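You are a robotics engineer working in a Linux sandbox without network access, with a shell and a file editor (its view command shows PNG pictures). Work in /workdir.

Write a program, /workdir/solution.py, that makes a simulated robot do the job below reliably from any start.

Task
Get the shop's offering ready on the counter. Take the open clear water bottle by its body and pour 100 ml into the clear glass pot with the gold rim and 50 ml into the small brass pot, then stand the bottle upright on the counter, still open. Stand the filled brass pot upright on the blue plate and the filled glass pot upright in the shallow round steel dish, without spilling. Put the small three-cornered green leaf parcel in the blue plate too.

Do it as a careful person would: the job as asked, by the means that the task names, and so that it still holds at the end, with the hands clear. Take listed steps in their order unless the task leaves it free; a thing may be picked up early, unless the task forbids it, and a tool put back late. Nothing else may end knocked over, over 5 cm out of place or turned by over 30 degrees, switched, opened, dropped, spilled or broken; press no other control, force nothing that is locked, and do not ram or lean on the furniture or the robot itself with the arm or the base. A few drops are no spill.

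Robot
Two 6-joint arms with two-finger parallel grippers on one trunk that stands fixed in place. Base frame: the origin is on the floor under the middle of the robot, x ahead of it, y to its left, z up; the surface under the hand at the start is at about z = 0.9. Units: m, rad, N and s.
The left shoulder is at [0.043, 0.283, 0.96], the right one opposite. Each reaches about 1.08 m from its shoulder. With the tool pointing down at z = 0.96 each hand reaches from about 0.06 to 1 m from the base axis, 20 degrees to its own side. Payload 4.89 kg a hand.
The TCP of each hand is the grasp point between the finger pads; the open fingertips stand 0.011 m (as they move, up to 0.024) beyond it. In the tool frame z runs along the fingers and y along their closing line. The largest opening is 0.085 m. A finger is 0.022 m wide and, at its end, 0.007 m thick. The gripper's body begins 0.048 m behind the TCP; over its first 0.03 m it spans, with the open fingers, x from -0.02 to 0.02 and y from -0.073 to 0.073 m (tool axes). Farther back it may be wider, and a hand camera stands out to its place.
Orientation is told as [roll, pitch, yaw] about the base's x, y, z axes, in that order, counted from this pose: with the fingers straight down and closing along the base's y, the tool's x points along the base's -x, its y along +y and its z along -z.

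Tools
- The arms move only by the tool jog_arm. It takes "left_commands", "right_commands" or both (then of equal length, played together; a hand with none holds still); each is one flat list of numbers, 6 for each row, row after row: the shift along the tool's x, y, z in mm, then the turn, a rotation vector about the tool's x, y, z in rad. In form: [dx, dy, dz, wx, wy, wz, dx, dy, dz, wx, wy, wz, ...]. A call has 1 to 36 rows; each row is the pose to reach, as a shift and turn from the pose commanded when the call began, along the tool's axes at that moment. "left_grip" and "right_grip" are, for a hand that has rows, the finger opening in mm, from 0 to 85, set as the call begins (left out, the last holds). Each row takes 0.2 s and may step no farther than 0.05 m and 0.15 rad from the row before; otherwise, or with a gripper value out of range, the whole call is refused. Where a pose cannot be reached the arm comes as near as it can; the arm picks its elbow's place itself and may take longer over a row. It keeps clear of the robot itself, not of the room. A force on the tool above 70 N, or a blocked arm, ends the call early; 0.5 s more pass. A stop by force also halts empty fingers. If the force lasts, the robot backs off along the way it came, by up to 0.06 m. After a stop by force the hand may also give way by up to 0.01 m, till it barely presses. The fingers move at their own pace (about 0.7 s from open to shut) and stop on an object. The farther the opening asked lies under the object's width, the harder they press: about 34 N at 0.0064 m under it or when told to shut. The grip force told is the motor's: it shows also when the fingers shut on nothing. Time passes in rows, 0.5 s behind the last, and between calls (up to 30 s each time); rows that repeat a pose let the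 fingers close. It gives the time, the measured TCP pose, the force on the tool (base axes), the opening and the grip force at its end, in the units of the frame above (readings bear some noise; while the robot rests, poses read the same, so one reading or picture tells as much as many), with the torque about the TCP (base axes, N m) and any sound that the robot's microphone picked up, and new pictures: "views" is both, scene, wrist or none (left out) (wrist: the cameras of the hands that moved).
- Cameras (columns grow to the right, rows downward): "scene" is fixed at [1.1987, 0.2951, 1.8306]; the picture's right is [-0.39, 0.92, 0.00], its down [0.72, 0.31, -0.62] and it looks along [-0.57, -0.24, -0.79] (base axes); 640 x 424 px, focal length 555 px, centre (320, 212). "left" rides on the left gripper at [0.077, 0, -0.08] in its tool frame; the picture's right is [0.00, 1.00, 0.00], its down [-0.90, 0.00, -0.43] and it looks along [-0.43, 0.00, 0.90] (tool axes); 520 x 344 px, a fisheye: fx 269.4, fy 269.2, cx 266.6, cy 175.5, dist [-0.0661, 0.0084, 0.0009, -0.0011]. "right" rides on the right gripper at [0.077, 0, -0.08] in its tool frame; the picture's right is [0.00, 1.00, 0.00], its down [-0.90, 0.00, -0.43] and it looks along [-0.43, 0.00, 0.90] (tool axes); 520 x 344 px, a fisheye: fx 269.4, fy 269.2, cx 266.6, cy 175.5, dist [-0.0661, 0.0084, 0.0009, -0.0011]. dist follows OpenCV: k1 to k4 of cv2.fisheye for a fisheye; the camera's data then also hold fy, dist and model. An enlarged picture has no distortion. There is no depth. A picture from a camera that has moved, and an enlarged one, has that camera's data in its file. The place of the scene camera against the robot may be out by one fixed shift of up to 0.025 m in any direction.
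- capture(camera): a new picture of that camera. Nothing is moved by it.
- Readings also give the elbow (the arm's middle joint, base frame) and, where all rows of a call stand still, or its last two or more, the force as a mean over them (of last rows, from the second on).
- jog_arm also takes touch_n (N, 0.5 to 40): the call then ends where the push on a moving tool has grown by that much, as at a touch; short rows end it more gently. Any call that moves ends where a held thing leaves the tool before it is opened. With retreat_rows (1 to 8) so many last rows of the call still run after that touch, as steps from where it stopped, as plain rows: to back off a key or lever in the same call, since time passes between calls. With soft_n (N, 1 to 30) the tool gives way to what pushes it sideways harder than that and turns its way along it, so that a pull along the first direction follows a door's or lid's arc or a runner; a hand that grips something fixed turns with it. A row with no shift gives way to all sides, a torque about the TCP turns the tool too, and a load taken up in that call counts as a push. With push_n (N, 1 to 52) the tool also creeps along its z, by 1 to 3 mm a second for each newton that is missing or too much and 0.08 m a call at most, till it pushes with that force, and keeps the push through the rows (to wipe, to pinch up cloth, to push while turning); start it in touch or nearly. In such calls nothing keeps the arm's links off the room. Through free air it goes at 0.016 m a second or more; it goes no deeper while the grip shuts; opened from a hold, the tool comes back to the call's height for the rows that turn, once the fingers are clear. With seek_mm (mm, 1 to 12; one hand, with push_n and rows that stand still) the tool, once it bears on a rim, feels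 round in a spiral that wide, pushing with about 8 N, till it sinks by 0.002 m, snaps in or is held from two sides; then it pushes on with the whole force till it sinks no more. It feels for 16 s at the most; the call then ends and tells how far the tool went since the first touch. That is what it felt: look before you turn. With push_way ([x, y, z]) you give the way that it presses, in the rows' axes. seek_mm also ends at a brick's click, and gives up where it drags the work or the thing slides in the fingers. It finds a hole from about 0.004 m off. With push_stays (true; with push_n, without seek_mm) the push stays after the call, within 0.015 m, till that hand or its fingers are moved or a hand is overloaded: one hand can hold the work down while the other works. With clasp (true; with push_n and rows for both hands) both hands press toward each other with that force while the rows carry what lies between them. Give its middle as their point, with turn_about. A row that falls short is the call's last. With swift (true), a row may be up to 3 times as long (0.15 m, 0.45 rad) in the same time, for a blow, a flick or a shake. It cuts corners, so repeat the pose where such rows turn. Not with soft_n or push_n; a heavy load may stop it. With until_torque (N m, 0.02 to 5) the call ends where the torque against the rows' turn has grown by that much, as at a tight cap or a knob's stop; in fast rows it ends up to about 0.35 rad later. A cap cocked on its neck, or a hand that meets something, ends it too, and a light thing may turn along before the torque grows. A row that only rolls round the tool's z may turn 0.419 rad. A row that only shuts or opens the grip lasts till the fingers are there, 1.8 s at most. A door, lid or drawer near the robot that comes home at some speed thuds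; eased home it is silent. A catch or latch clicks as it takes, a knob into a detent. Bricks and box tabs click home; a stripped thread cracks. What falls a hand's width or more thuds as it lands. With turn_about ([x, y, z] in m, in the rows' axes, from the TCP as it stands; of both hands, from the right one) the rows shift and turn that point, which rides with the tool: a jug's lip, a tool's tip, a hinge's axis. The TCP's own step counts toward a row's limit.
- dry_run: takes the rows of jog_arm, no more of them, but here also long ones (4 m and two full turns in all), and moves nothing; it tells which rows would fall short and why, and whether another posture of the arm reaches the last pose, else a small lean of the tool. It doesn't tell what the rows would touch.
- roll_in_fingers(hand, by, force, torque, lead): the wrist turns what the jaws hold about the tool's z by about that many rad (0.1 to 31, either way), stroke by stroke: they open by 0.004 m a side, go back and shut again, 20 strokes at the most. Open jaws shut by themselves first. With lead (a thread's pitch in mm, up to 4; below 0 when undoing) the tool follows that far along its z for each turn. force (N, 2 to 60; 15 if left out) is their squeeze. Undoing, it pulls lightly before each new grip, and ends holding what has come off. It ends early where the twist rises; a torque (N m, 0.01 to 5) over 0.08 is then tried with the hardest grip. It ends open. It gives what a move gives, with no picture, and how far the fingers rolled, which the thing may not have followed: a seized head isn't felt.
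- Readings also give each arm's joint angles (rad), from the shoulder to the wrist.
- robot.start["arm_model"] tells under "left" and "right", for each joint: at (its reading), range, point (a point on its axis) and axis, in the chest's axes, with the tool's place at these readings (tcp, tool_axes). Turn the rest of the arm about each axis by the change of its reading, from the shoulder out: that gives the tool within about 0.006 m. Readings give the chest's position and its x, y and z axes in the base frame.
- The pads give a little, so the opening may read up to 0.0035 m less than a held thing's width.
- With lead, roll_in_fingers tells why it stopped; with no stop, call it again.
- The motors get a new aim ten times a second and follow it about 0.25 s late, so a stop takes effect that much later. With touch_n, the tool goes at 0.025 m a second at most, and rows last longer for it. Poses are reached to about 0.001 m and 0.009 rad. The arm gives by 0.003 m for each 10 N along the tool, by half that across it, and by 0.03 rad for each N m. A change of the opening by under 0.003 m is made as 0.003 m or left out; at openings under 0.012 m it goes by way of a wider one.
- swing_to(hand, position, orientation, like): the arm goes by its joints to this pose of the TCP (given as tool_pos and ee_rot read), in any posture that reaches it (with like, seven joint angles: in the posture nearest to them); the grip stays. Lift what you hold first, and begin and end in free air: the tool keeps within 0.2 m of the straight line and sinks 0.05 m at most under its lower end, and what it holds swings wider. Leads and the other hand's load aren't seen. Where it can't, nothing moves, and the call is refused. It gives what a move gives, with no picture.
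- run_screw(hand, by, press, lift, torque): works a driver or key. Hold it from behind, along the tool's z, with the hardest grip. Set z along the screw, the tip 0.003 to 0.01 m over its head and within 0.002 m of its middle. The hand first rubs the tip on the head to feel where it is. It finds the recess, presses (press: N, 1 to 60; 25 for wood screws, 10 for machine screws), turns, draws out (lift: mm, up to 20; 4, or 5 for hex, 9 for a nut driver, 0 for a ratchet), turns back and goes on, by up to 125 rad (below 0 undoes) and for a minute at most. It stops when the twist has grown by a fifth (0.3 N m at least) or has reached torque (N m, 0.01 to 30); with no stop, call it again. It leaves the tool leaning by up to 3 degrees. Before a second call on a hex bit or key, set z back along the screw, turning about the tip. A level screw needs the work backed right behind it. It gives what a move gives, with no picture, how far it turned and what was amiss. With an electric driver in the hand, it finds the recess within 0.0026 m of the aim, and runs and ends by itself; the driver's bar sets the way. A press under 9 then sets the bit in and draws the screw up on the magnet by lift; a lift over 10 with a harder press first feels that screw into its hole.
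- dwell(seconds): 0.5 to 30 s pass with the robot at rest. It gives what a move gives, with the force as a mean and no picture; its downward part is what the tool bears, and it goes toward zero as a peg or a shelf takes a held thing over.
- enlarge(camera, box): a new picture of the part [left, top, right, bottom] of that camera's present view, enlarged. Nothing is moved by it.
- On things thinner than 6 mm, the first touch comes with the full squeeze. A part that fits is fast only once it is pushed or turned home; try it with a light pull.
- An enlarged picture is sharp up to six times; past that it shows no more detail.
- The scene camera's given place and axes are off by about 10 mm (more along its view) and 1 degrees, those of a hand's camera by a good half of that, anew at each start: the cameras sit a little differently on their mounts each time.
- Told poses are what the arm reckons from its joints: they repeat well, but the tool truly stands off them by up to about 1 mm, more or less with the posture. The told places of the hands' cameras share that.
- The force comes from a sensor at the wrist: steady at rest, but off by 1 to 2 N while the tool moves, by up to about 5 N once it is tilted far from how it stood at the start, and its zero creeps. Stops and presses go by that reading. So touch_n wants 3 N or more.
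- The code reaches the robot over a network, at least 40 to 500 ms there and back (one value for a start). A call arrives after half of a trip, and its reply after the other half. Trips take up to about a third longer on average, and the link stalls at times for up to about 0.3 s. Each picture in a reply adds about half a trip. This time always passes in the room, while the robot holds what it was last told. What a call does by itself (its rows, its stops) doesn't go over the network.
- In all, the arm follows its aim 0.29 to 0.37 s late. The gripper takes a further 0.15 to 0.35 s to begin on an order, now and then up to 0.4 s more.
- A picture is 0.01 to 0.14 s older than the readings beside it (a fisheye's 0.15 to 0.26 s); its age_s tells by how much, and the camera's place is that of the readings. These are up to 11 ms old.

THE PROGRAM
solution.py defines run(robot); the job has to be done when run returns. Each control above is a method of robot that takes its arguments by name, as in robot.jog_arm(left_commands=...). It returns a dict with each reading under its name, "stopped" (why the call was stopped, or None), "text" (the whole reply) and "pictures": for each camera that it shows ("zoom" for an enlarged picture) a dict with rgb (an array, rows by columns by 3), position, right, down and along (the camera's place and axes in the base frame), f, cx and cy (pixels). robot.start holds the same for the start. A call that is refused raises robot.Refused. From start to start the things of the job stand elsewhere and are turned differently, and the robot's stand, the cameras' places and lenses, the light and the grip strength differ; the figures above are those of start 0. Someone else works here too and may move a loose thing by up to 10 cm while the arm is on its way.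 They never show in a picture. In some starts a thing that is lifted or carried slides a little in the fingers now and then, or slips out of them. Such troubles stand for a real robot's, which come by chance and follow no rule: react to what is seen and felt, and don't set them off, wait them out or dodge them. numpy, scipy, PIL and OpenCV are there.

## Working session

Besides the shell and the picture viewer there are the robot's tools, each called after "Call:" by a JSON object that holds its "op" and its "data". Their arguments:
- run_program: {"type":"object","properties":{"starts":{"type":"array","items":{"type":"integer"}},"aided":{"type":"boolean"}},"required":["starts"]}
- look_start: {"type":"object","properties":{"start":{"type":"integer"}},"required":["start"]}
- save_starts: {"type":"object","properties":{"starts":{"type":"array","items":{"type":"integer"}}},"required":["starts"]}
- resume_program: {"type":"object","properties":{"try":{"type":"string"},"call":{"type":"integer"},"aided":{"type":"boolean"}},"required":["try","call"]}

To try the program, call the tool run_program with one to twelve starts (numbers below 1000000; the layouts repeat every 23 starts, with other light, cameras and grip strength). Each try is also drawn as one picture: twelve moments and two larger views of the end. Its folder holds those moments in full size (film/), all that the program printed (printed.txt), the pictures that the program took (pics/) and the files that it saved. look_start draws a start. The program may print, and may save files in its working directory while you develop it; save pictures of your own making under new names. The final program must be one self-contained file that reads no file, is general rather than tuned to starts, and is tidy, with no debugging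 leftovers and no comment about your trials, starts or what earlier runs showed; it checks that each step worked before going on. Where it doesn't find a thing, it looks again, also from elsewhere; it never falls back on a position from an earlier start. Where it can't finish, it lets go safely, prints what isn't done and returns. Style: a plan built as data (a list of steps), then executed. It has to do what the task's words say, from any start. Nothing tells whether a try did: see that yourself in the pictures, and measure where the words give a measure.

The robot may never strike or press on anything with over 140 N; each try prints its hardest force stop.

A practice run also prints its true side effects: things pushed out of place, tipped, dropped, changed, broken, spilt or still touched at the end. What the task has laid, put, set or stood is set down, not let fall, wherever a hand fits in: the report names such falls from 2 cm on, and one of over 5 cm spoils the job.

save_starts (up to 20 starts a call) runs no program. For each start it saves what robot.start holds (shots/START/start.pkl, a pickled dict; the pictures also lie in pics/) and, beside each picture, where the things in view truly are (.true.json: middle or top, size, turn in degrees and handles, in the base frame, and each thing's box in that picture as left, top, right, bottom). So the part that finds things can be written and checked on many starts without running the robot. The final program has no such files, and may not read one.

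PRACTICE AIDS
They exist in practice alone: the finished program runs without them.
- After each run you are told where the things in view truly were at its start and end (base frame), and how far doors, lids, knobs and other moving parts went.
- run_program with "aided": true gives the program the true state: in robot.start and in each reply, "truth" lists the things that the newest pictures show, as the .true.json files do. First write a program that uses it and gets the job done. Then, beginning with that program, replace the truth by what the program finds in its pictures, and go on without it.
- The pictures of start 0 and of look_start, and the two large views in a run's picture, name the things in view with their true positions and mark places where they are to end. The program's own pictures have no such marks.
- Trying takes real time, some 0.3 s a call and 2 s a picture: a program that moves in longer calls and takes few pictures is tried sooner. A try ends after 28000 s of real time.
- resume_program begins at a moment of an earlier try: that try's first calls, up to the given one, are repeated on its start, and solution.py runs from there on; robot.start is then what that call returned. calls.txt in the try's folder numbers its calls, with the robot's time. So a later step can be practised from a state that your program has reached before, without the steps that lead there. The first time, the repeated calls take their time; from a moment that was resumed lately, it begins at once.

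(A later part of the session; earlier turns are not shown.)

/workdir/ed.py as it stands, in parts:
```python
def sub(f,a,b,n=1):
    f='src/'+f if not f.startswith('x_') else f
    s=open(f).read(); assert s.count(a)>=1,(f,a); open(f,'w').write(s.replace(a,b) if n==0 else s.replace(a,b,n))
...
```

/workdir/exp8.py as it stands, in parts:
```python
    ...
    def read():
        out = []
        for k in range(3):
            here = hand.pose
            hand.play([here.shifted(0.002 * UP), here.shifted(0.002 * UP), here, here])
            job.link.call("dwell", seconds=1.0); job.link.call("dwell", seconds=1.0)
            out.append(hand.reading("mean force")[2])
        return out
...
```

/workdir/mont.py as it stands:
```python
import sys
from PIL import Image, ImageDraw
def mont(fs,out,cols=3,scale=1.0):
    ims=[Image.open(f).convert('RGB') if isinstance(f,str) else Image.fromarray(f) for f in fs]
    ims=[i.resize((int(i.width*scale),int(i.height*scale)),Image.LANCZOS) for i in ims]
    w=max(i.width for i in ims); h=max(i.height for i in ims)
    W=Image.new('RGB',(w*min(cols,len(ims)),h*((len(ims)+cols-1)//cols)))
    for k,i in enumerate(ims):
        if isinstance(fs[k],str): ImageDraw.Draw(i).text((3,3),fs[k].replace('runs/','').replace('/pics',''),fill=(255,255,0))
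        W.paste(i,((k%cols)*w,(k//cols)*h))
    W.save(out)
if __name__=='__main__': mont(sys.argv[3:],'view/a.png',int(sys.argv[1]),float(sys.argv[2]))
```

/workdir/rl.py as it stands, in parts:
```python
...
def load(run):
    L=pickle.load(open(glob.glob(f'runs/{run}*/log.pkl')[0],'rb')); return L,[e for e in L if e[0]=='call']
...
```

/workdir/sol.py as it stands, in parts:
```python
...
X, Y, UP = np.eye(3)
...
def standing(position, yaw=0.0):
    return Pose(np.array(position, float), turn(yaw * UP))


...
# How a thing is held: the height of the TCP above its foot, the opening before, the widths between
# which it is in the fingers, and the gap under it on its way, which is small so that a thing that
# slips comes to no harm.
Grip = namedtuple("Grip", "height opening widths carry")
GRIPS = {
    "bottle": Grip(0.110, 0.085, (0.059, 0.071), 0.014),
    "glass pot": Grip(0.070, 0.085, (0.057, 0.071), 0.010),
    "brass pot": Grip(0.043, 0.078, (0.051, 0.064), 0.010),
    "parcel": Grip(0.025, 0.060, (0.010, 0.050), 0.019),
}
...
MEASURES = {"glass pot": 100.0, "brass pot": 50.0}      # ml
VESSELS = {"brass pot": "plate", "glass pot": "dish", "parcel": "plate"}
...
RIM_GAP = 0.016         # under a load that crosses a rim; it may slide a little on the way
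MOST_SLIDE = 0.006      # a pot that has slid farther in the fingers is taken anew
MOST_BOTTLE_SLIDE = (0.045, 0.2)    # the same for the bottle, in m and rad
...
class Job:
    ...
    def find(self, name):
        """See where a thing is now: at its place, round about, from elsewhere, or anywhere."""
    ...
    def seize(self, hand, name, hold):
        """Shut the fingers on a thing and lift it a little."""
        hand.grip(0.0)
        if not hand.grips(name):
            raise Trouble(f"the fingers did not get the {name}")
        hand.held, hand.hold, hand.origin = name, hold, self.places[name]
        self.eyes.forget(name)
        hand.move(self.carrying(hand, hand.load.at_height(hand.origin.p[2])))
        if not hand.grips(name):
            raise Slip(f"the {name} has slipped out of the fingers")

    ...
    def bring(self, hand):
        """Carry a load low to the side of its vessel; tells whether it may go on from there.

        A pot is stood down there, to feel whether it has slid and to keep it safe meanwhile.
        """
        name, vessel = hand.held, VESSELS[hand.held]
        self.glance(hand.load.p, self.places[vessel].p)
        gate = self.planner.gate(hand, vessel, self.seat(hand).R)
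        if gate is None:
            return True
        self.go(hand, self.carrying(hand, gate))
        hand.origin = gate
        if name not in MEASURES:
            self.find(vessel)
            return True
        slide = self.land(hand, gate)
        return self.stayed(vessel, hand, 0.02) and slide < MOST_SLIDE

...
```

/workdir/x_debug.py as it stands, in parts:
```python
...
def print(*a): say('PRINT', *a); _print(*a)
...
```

View /workdir/view/a.png

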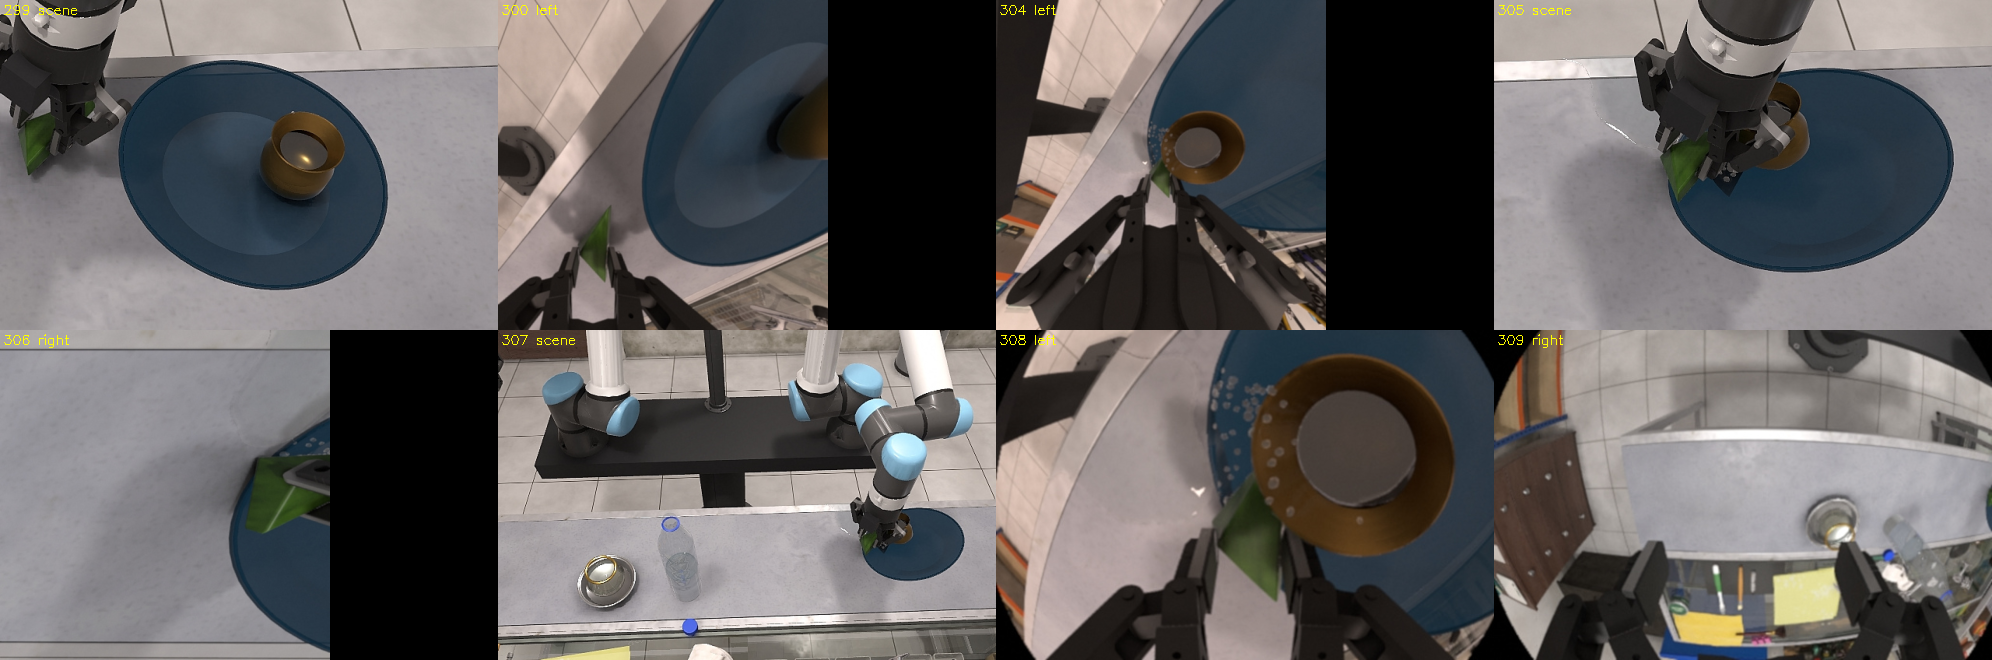

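```bash
cd /workdir; cat t23.py; cat rl.py; grep -h "LANDED parcel" runs/02[5-9]*/log.txt runs/031*/log.txt | awk '{print $5}' | sort -n | tr '\n' ' '; echo; grep -h "LANDED \(brass\|glass\)" runs/02[5-9]*/log.txt runs/031*/log.txt | awk '{print $6}' | sort -n | tr '\n' ' '; grep -c . /dev/null; grep "PRINT.*parcel" runs/02[5-9]*/log.txt runs/031*/log.txt | cut -c1-170
```

```text
# print the calls between two times: python3 t23.py run t0 t1
from rl import *
L=pickle.load(open(f'runs/{sys.argv[1]}/log.pkl','rb')); n=0
for e in L:
    if e[0]!='call': continue
    n+=1; r=e[3]
    if 'time' in r: t=r['time']
    if not float(sys.argv[2])<=t<=float(sys.argv[3]) or e[1]=='dry_run': continue
    if e[1] in('enlarge','capture'): print(n,e[1],e[2]['camera']); continue
    s='left' if 'left_commands' in e[2] else 'right'; rows=np.reshape(e[2].get(s+'_commands',[0]*6),(-1,6))
    print(n,t,e[1],s,len(rows),rows[-1].round(2),e[2].get(s+'_grip'),'pos',r[s+'_tool_pos'],'F',r[s+'_force'],'M',r[s+'_moment'],'w',r[s+'_grip_width'],r[s+'_grip_force'],r.get('stopped'),r.get('sound') or r.get('sounds') or '', [(x['name'][:5],x.get('centre'),x.get('tilt')) for x in r.get('truth') or [] if x['name'].startswith(sys.argv[4])] if len(sys.argv)>4 else '')
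from sol import *
import pickle, glob, sys
from mont import mont
def load(run):
    L=pickle.load(open(glob.glob(f'runs/{run}*/log.pkl')[0],'rb')); return L,[e for e in L if e[0]=='call']
def pic(call,mount=None):
    (k,d),=call[3]['pictures'].items(); cam=call[2]['camera']
    return Picture(cam,{**d,'rgb':cv2.imdecode(d['rgb'],1)[...,::-1].copy()},{cam:Pose(*mount) if mount else standing(np.zeros(3))})
def entries(L,kind):
    n=0
    for e in L:
        if e[0]=='call': n+=1; last=e
        elif e[0]==kind: yield n,last,e
def dots(im,px,col=(255,0,0)):
    for u,v in px: cv2.circle(im,(int(round(u*16)),int(round(v*16))),14,col,-1,cv2.LINE_AA,4)
def crop(p,im,c,r,size):
    u,v=p.project(c).astype(int); h=int(r*p.pixels_per_metre(c)); return cv2.resize(np.pad(im,((h,h),(h,h),(0,0)))[max(v,0):max(v,0)+2*h,max(u,0):max(u,0)+2*h],(size,size),interpolation=cv2.INTER_CUBIC)
def label(im,s): cv2.putText(im,s,(3,14),0,0.45,(255,255,0),1); return im
3.3 8.8 9.5 9.7 9.7 9.8 10.0 10.4 10.6 10.6 10.6 10.8 10.9 10.9 11.0 11.1 11.2 11.4 11.4 11.6 11.7 11.7 11.9 12.0 12.0 12.3 12.3 12.4 12.4 12.5 12.7 12.7 12.9 12.9 12.9 13.0 13.0 13.1 13.2 13.2 13.4 13.4 13.5 14.0 14.1 14.2 14.2 14.6 14.6 14.8 15.1 15.4 15.5 15.8 16.1 16.5 17.4 17.6 19.3 
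-0.7 -0.7 -0.5 -0.5 -0.5 -0.4 -0.4 -0.4 -0.4 -0.3 -0.3 -0.3 -0.3 -0.3 -0.3 -0.3 -0.3 -0.2 -0.2 -0.2 -0.2 -0.2 -0.2 -0.2 -0.2 -0.2 -0.2 -0.2 -0.2 -0.2 -0.2 -0.2 -0.2 -0.2 -0.2 -0.2 -0.2 -0.2 -0.1 -0.1 -0.1 -0.1 -0.1 -0.1 -0.1 -0.1 -0.1 -0.1 -0.1 -0.1 -0.1 -0.1 -0.1 -0.1 -0.1 -0.1 -0.1 -0.1 -0.1 -0.0 -0.0 -0.0 -0.0 -0.0 -0.0 -0.0 -0.0 -0.0 0.0 0.0 0.0 0.0 0.0 0.0 0.0 0.0 0.0 0.0 0.0 0.0 0.0 0.0 0.0 0.0 0.0 0.0 0.1 0.1 0.1 0.1 0.1 0.1 0.1 0.1 0.1 0.1 0.1 0.1 0.1 0.1 0.1 0.1 0.1 0.1 0.1 0.1 0.1 0.1 0.1 0.1 0.2 0.2 0.2 0.2 0.2 0.2 0.2 0.2 0.2 0.2 0.2 0.2 0.2 0.2 0.2 0.2 0.2 0.2 0.2 0.3 0.3 0.3 0.3 0.3 0.3 0.3 0.3 0.3 0.4 0.4 0.4 0.4 0.4 0.4 0.4 0.5 0.5 0.5 0.5 0.6 0.6 0.6 0.6 0.6 0.6 0.6 0.6 0.7 0.7 0.7 0.7 0.8 0.9 0.9 1.0 1.0 1.0 1.1 1.2 1.7 1.7 1.8 2.0 2.4 2.5 2.5 2.5 2.5 2.6 2.6 2.6 2.7 2.7 2.7 2.8 2.8 2.8 2.8 2.8 2.8 2.8 2.8 2.9 2.9 2.9 2.9 2.9 2.9 2.9 3.0 3.0 3.0 3.0 3.0 3.0 3.1 3.1 3.1 3.1 3.1 3.1 3.1 3.1 3.2 3.2 3.3 3.4 3.4 3.5 3.5 3.5 3.7 3.7 3.8 4.0 4.2 4.4 5.7 9.5 10.5 11.0 11.9 0
runs/025_start1051/log.txt: 362.0 PRINT put the parcel in the plate: the parcel has slipped out of the fingers
runs/025_start1052/log.txt: 256.9 PRINT Not done: stand the brass pot on the plate; stand the glass pot in the dish; put the parcel in the plate; clear the hands and chec
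runs/026_start1055/log.txt: 854.9 PRINT Not done: stand the glass pot in the dish; put the parcel in the plate; clear the hands and check the offering
runs/027_start1063/log.txt: 351.2 PRINT put the parcel in the plate: the fingers did not get the parcel
runs/027_start1067/log.txt: 321.9 PRINT put the parcel in the plate: the parcel has slipped out of the fingers
runs/028_start1077/log.txt: 401.6 PRINT put the parcel in the plate: the parcel has slipped out of the fingers
runs/028_start1077/log.txt: 438.0 PRINT put the parcel in the plate: the parcel has slipped out of the fingers
runs/029_start1090/log.txt: 497.5 PRINT put the parcel in the plate: the fingers met something above the parcel
runs/031_start1107/log.txt: 320.7 PRINT put the parcel in the plate: the parcel has slipped out of the fingers
runs/031_start1112/log.txt: 504.5 PRINT put the parcel in the plate: the plate is not to be found
```

```bash
cd /workdir; cat > t71.py <<'E'
# the parcel's way, call by call
from rl import *
import re
for run in sorted(r for a in sys.argv[1:] for r in glob.glob(f'runs/{a}*')):
    try: txt=open(run+'/log.txt').read()
    except: continue
    L=pickle.load(open(run+'/log.pkl','rb'))
    for m in re.finditer(r'([\d.]+) SEIZED (\w+) parcel',txt):
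        t0,s=float(m[1]),m[2]; out=[];n=0;prev=None
        for e in L:
            if e[0]!='call': continue
            n+=1;r=e[3]
            if e[1]!='jog_arm' or s+'_commands' not in e[2]: continue
            if r['time']<t0-0.05: prev=r; continue
            if e[2].get(s+'_grip'): break
            out.append(f"[{n} z{1000*r[s+'_tool_pos'][2]-900:.1f} F{r[s+'_force'][2]:+.1f} w{1000*r[s+'_grip_width']:.1f}{' SLIP' if r['stopped'] and 'left the' in r['stopped'] else ''}]")
            if len(out)>4 or 'SLIP' in out[-1]: break
        print(run[5:],f"shut z{1000*prev[s+'_tool_pos'][2]-900:.1f} F{prev[s+'_force'][2]:+.1f} w{1000*prev[s+'_grip_width']:.1f}",' '.join(out))
E
python3 t71.py 027 028 029 031
```

```text
027_start1057 shut z28.6 F+9.4 w40.0 [297 z40.5 F-0.6 w37.1] [301 z43.8 F+0.4 w37.1] [305 z48.0 F+0.8 w37.1] [306 z43.1 F+1.6 w37.1]
027_start1058 shut z27.8 F+5.9 w40.3 [276 z40.9 F-0.8 w37.6] [280 z44.0 F-1.0 w37.6] [284 z48.3 F+0.1 w37.6] [285 z43.0 F-0.8 w37.2]
027_start1059 shut z29.8 F+7.4 w38.6 [275 z40.2 F-0.3 w36.7] [279 z43.8 F-0.5 w36.7] [283 z47.6 F+0.1 w36.7] [284 z42.4 F+1.5 w36.7]
027_start1060 shut z28.8 F+9.2 w39.6 [306 z40.2 F-0.9 w37.2] [311 z44.4 F-0.2 w37.2] [316 z47.4 F-0.1 w37.2] [317 z41.7 F+0.5 w37.2]
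027_start1061 shut z29.4 F+7.3 w39.6 [266 z39.6 F-0.4 w37.9] [276 z44.7 F+0.2 w37.9] [280 z47.5 F+0.0 w37.9] [281 z42.0 F+1.4 w37.9]
027_start1062 shut z27.2 F+6.0 w40.8 [299 z41.4 F-0.6 w37.1] [303 z44.2 F-0.5 w37.1] [307 z48.2 F-0.1 w37.1] [308 z38.7 F+1.0 w37.1]
027_start1063 shut z28.8 F+7.0 w39.6 [311 z40.2 F-0.4 w38.5] [316 z44.5 F-0.1 w38.1] [320 z48.6 F+1.4 w38.1] [321 z48.3 F-0.6 w38.1]
027_start1064 shut z27.2 F+5.9 w41.1 [275 z41.7 F-1.0 w38.0] [279 z43.7 F-0.3 w38.0] [284 z47.4 F-0.5 w38.0] [285 z40.9 F+0.8 w38.0]
027_start1065 shut z28.4 F+6.0 w39.9 [289 z40.7 F-0.9 w37.6] [293 z48.4 F-0.3 w37.6] [294 z40.1 F+1.4 w37.6]
027_start1066 shut z28.6 F+9.1 w39.5 [279 z40.4 F-0.2 w36.5] [284 z44.4 F-0.3 w36.5] [288 z47.6 F+0.1 w36.5] [289 z44.1 F+1.1 w36.5]
027_start1067 shut z27.7 F+4.4 w40.8 [289 z41.6 F-0.3 w38.4] [295 z44.1 F+0.4 w37.2] [299 z48.3 F-0.1 w37.2] [300 z42.1 F+1.3 w37.2]
027_start1068 shut z28.3 F+9.3 w40.0 [282 z40.4 F-0.3 w38.0] [286 z44.4 F+0.6 w38.0] [290 z47.3 F+0.7 w38.0] [291 z41.9 F+1.3 w38.0]
028_start1069 shut z28.5 F+7.0 w40.0 [297 z40.4 F-0.9 w37.6] [301 z43.8 F-0.5 w37.6] [304 z47.9 F-0.5 w37.6] [305 z39.9 F+0.1 w37.6]
028_start1070 shut z28.0 F+6.2 w40.5 [275 z41.6 F-0.2 w37.2] [281 z43.0 F+0.2 w37.2] [285 z48.5 F-0.4 w37.2] [286 z44.8 F+0.8 w37.2]
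028_start1071 shut z28.1 F+6.1 w40.8 [309 z41.4 F+0.3 w38.8] [313 z44.1 F+0.5 w38.8] [316 z48.2 F+1.3 w38.8] [317 z42.2 F+0.2 w38.4]
028_start1072 shut z28.5 F+6.6 w40.5 [281 z40.0 F-0.1 w38.8] [285 z45.1 F+0.1 w38.8] [289 z47.9 F+0.8 w38.8] [290 z40.7 F+1.3 w38.8]
028_start1073 shut z27.7 F+6.0 w40.7 [309 z41.1 F-0.7 w38.0] [313 z44.2 F-0.2 w38.0] [316 z47.5 F-0.2 w37.6] [317 z40.2 F-0.9 w37.6]
028_start1074 shut z28.8 F+8.1 w40.0 [303 z40.3 F-0.4 w38.5] [307 z43.7 F-0.2 w38.5] [310 z48.4 F+0.3 w38.5] [311 z42.4 F-0.2 w38.1]
028_start1075 shut z29.2 F+6.4 w38.9 [288 z40.1 F-1.0 w36.4] [290 z44.0 F-0.3 w36.4] [294 z47.8 F-0.6 w36.4] [295 z44.5 F-0.5 w36.0]
028_start1076 shut z28.8 F+7.3 w39.7 [300 z40.2 F-0.9 w36.8] [304 z44.7 F-0.5 w36.8] [307 z48.8 F-0.5 w36.8] [308 z43.6 F-0.7 w36.8]
028_start1077 shut z27.6 F+7.0 w40.3 [278 z41.1 F-1.0 w38.9] [285 z43.9 F-0.3 w0.0 SLIP]
028_start1077 shut z28.6 F+6.2 w40.0 [308 z40.6 F-0.1 w37.4] [313 z44.0 F-0.3 w0.0 SLIP]
028_start1077 shut z28.3 F+6.5 w40.0 [329 z40.1 F-1.1 w38.9] [334 z44.2 F-0.4 w38.5] [338 z47.7 F+0.1 w38.5] [339 z39.0 F+1.2 w38.5]
028_start1078 shut z28.3 F+6.0 w40.3 [293 z40.8 F-1.1 w37.3] [298 z44.1 F-0.4 w37.3] [301 z48.0 F-0.2 w37.3] [302 z43.6 F-0.8 w36.7]
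028_start1079 shut z27.6 F+6.2 w40.8 [302 z41.1 F-0.6 w38.7] [307 z44.1 F-0.6 w38.7] [311 z47.8 F+0.6 w38.7] [312 z39.6 F+0.7 w38.7]
028_start1080 shut z28.0 F+6.7 w40.0 [313 z41.1 F-0.7 w38.0] [317 z43.8 F-0.4 w38.0] [321 z48.1 F+0.2 w38.0] [322 z40.0 F+1.3 w38.0]
029_start1081 shut z28.6 F+6.6 w40.2 [275 z40.5 F-0.8 w38.2] [279 z43.7 F-0.7 w38.2] [283 z48.0 F-0.1 w38.2] [284 z41.7 F-0.6 w37.8]
029_start1082 shut z28.5 F+4.7 w40.0 [282 z40.4 F-1.3 w38.4] [286 z44.0 F-1.0 w38.4] [291 z48.2 F-1.0 w38.4] [292 z39.4 F+0.0 w38.4]
029_start1083 shut z28.1 F+7.0 w40.4 [296 z41.0 F-0.8 w38.4] [301 z43.7 F-0.8 w38.0] [305 z47.8 F+0.4 w38.0] [306 z38.8 F+1.1 w38.0]
029_start1084 shut z28.3 F+8.1 w40.0 [289 z40.4 F-0.4 w38.9] [293 z44.4 F-0.1 w38.9] [297 z48.1 F+0.4 w38.9] [298 z40.4 F+0.1 w38.9]
029_start1085 shut z27.6 F+4.9 w40.5 [270 z41.1 F+0.1 w38.3] [281 z44.2 F+0.6 w38.3] [284 z47.8 F+0.7 w38.3] [285 z42.0 F-0.2 w38.1]
029_start1086 shut z29.2 F+9.1 w39.3 [277 z39.9 F-0.6 w36.7] [281 z44.1 F+0.0 w36.7] [285 z48.5 F+0.4 w36.4] [286 z41.5 F-0.2 w36.4]
029_start1087 shut z27.3 F+6.7 w40.3 [273 z41.2 F-0.6 w38.8] [277 z43.9 F-1.2 w38.8] [281 z48.0 F-0.7 w38.8] [282 z37.8 F+0.2 w38.8]
029_start1088 shut z28.3 F+6.6 w40.0 [276 z40.8 F+0.0 w38.4] [280 z43.9 F+0.1 w38.4] [284 z47.9 F+0.5 w38.4] [285 z38.5 F+0.9 w38.4]
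029_start1089 shut z27.5 F+7.1 w40.5 [279 z41.2 F-0.6 w38.4] [284 z43.9 F-0.7 w38.4] [288 z48.0 F-0.4 w38.4] [289 z41.0 F+0.8 w38.4]
029_start1090 shut z27.7 F+7.3 w40.6 [373 z41.1 F-0.1 w38.2] [379 z44.2 F+0.7 w38.2] [383 z48.2 F+1.3 w38.2] [384 z38.7 F+2.0 w38.2]
029_start1091 shut z27.8 F+7.1 w40.5 [271 z41.5 F-0.7 w38.3] [282 z44.1 F-0.4 w38.3] [286 z48.0 F+0.0 w38.3] [287 z39.9 F+0.9 w38.3]
029_start1092 shut z27.7 F+7.6 w40.0 [302 z40.9 F-1.0 w36.8] [306 z44.2 F+0.1 w36.8] [309 z47.1 F+0.1 w36.8] [310 z41.4 F+0.1 w36.5]
031_start1105 shut z28.1 F+6.8 w39.9 [278 z40.8 F+1.2 w37.2] [280 z44.4 F+0.4 w37.2] [284 z47.5 F+0.1 w37.2] [285 z41.9 F+2.0 w37.2]
031_start1106 shut z27.7 F+7.5 w40.6 [280 z41.5 F-0.8 w37.8] [285 z43.6 F-0.3 w37.8] [290 z47.8 F-0.2 w37.8] [291 z41.0 F+1.0 w37.8]
031_start1107 shut z28.3 F+5.9 w40.0 [280 z40.5 F-0.2 w37.6] [286 z44.2 F-1.0 w37.6] [290 z65.3 F-0.2 w18.8 SLIP]
031_start1108 shut z27.7 F+5.7 w40.4 [277 z41.3 F-1.0 w38.4] [281 z43.5 F+0.1 w38.4] [284 z48.5 F-0.3 w38.4] [285 z45.1 F-0.6 w38.4]
031_start1109 shut z28.9 F+7.0 w39.9 [311 z40.5 F-0.3 w37.2] [315 z44.4 F-0.2 w37.2] [319 z48.3 F+0.9 w37.2] [320 z42.2 F-0.3 w36.7]
031_start1110 shut z27.9 F+7.3 w40.4 [261 z40.9 F-0.9 w38.4] [265 z43.5 F-0.4 w38.4] [270 z48.3 F-0.1 w38.4] [271 z40.6 F+0.3 w38.4]
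031_start1111 shut z27.9 F+6.9 w40.5 [274 z41.4 F-0.4 w38.1] [278 z43.5 F+0.1 w38.1] [282 z48.2 F+0.3 w38.1] [283 z39.8 F+1.2 w38.1]
031_start1112 shut z28.2 F+9.1 w40.2 [293 z40.0 F+0.1 w36.3] [298 z45.2 F+2.1 w33.5] [302 z48.6 F+3.7 w33.5] [303 z46.6 F+3.6 w33.5] [353 z59.8 F+0.2 w33.1]
031_start1112 shut z28.5 F+9.8 w40.2 [371 z40.8 F-0.9 w36.3] [375 z43.7 F+0.4 w36.3] [381 z48.3 F+0.9 w36.3] [382 z39.6 F+1.3 w36.3]
031_start1113 shut z27.7 F+5.7 w40.7 [311 z41.6 F-0.6 w38.0] [317 z43.7 F-0.4 w38.0] [321 z48.6 F+0.3 w37.6] [322 z40.4 F+0.7 w37.6]
031_start1114 shut z28.7 F+9.5 w40.1 [266 z39.8 F-0.4 w36.4] [270 z44.8 F-0.1 w36.4] [274 z48.1 F+0.4 w36.4] [275 z46.4 F+1.2 w36.4]
031_start1115 shut z28.6 F+9.7 w39.6 [279 z39.8 F+0.2 w37.7] [283 z44.5 F+0.6 w37.7] [286 z48.0 F+1.0 w37.7] [287 z41.3 F+0.2 w37.2]
031_start1116 shut z29.2 F+7.3 w39.1 [277 z40.0 F-1.2 w36.5] [283 z44.5 F-0.8 w36.5] [288 z47.9 F-0.5 w36.5] [289 z45.5 F-0.3 w36.5]
```

```bash
cd /workdir; python3 - <<'E'
from ed import *
sub('b_things.py','''# which it is in the fingers, and the gap under it on its way, which is small so that a thing that
# slips comes to no harm.
Grip = namedtuple("Grip", "height opening widths carry")
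''','''# which it is in the fingers, the gap under it on its way, which is small so that a thing that slips
# comes to no harm, and how much lower it hangs once it is lifted.
Grip = namedtuple("Grip", "height opening widths carry sag", defaults=[0.0])
''')
sub('b_things.py','(0.010, 0.050), 0.019),','(0.010, 0.050), 0.010, sag=0.010),')
sub('h_job.py','''        hand.held, hand.hold, hand.origin = name, hold, self.places[name]
''','''        hand.held, hand.origin = name, self.places[name]
        hand.hold = hold @ standing(-GRIPS[name].sag * UP)
''')
sub('h_job.py','''        A pot is stood down there, to feel whether it has slid and to keep it safe meanwhile.
        """
        name, vessel = hand.held, VESSELS[hand.held]
''','''        It is stood down there, to feel whether it has slid and to keep it safe meanwhile.
        """
        vessel = VESSELS[hand.held]
''')
sub('h_job.py','''        if name not in MEASURES:
            self.find(vessel)
            return True
''','')
sub('h_job.py','MOST_SLIDE = 0.006      # a pot that','MOST_SLIDE = 0.006      # a load that')
E
diff -r src_030 src; sh dev.sh; awk 'length>100' sol.py; head -30 t22.py; timeout 550 python3 t22.py 0 3 | tail -30
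```

```text
diff -r src_030/b_things.py src/b_things.py
47,49c47,49
< # which it is in the fingers, and the gap under it on its way, which is small so that a thing that
< # slips comes to no harm.
< Grip = namedtuple("Grip", "height opening widths carry")
---
> # which it is in the fingers, the gap under it on its way, which is small so that a thing that slips
> # comes to no harm, and how much lower it hangs once it is lifted.
> Grip = namedtuple("Grip", "height opening widths carry sag", defaults=[0.0])
54c54
<     "parcel": Grip(0.025, 0.060, (0.010, 0.050), 0.019),
---
>     "parcel": Grip(0.025, 0.060, (0.010, 0.050), 0.010, sag=0.010),
diff -r src_030/e_water.py src/e_water.py
21,23c21,24
< # Too much cannot be taken back, and long doses err most, so each leaves some for the next one.
< MISSING = (0.0, 7.0, 28.0, 50.0, 100.0)
< DOSES = (0.0, 7.0, 21.0, 33.0, 72.0)
---
> # Too much cannot be taken back. Long doses err most, so they leave some for the next one, and
> # short ones are trimmed for what runs on.
> MISSING = (0.0, 7.0, 19.0, 28.0, 50.0, 100.0)
> DOSES = (0.0, 5.0, 17.0, 21.0, 33.0, 72.0)
diff -r src_030/h_job.py src/h_job.py
7c7
< SHORTFALL = 2.5         # ml; a pour that is shorter than this is topped up
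---
> SHORTFALL = 3.5         # ml; a pour that is shorter than this is topped up
12c12
< MOST_SLIDE = 0.006      # a pot that has slid farther in the fingers is taken anew
---
> MOST_SLIDE = 0.006      # a load that has slid farther in the fingers is taken anew
114c114,115
<         hand.held, hand.hold, hand.origin = name, hold, self.places[name]
---
>         hand.held, hand.origin = name, self.places[name]
>         hand.hold = hold @ standing(-GRIPS[name].sag * UP)
378c379
<         A pot is stood down there, to feel whether it has slid and to keep it safe meanwhile.
---
>         It is stood down there, to feel whether it has slid and to keep it safe meanwhile.
380c381
<         name, vessel = hand.held, VESSELS[hand.held]
---
>         vessel = VESSELS[hand.held]
387,389d387
<         if name not in MEASURES:
<             self.find(vessel)
<             return True
# kinematic dry run of the whole plan with perfect eyes: python3 t22.py first last [shake]
import sys,json,glob,pickle,time
import sol
from sol import *
N={'water bottle':'bottle','glass pot':'glass pot','brass pot':'brass pot','blue plate':'plate','parts dish':'dish','leaf parcel':'parcel'}
class Fake:
    class Refused(Exception): pass
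    def __init__(s,st): s.start=st; s.t=0; s.job=None; s.j5=[]; s.pouring=False; s.lift={}
    def dry_run(s,**k): return {'text':'every row is in reach'}
    def dwell(s,seconds): return {'left_mean force':[0,0,0],'right_mean force':[0,0,0]}
    def jog_arm(s,**k):
        side='left' if 'left_commands' in k else 'right'; h=s.job.hands[side]; rows=np.reshape(k[side+'_commands'],(-1,6))
        st=np.diff(np.r_[np.zeros((1,6)),rows],axis=0); assert len(rows)<=36 and length(st[:,:3]).max()<50 and length(st[:,3:]).max()<.15,st
        ps=[h.pose@Pose(r[:3]/1e3,turn(r[3:])) for r in rows]; p=ps[-1]; o={'stopped':None}
        j=arm_model(side,[h.pose]+ps)[0]; s.j5.append(np.abs(np.diff(j,axis=0)).max()/.2)
        if 'touch_n' in k and h.held: p=h.pose.shifted(((.904 if h.load.p[2]>.93 else .9)-h.load.p[2])*UP); o['stopped']='touch'
        if h.held and 'touch_n' not in k and not s.pouring: s.lift[h.held]=s.lift.get(h.held,0)+.2*sum((q@h.hold).p[2]>(.93 if h.held!='parcel' else .95) for q in ps)
        s.t+=.2*len(rows)+.5; o.update({'time':s.t,side+'_tool_pos':list(p.p),side+'_ee_rot':list(Rotation.from_matrix(p.R@TOOL_DOWN.T).as_euler('xyz'))})
        if side+'_grip' in k:
            w=k[side+'_grip']/1e3
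            if w==0: w=np.mean(GRIPS[min(GRIPS,key=lambda n:length((s.job.places[n].p-p.p)[:2]))].widths)
            o[side+'_grip_width']=w
        return o
def layout(k,shake):
    t=json.load(open(glob.glob(f'shots/{k%23}/pics/*scene.true.json')[0])); t=t['things'] if isinstance(t,dict) else t; P={}
    for x in t:
        if x['name'] in N: P[N[x['name']]]=standing(x['centre'][:2]+[.9],np.radians(x['yaw']) if 'parcel' in x['name'] else 0)
        if x['name']=='counter top': P['cap']=standing([x['top'][0]-.053,x['top'][1]-.1,.9])
    rng=np.random.default_rng(k); moved=''
    while shake:
  0           ok t 222 cpu  5 jrate 1.3 high [0.0, 2.6, 1.8, 0.0] r-15,90,0 r15,90,0
  1           ok t 226 cpu  5 jrate 1.4 high [0.0, 2.6, 1.8, 0.0] r0,90,0 r30,90,0
  2           ok t 224 cpu  5 jrate 1.7 high [0.0, 2.4, 1.8, 0.0] r-15,90,0 r15,90,0
MEAN high [0.   2.53 1.8  0.  ] more than usual [0 0 0 0] 3
```

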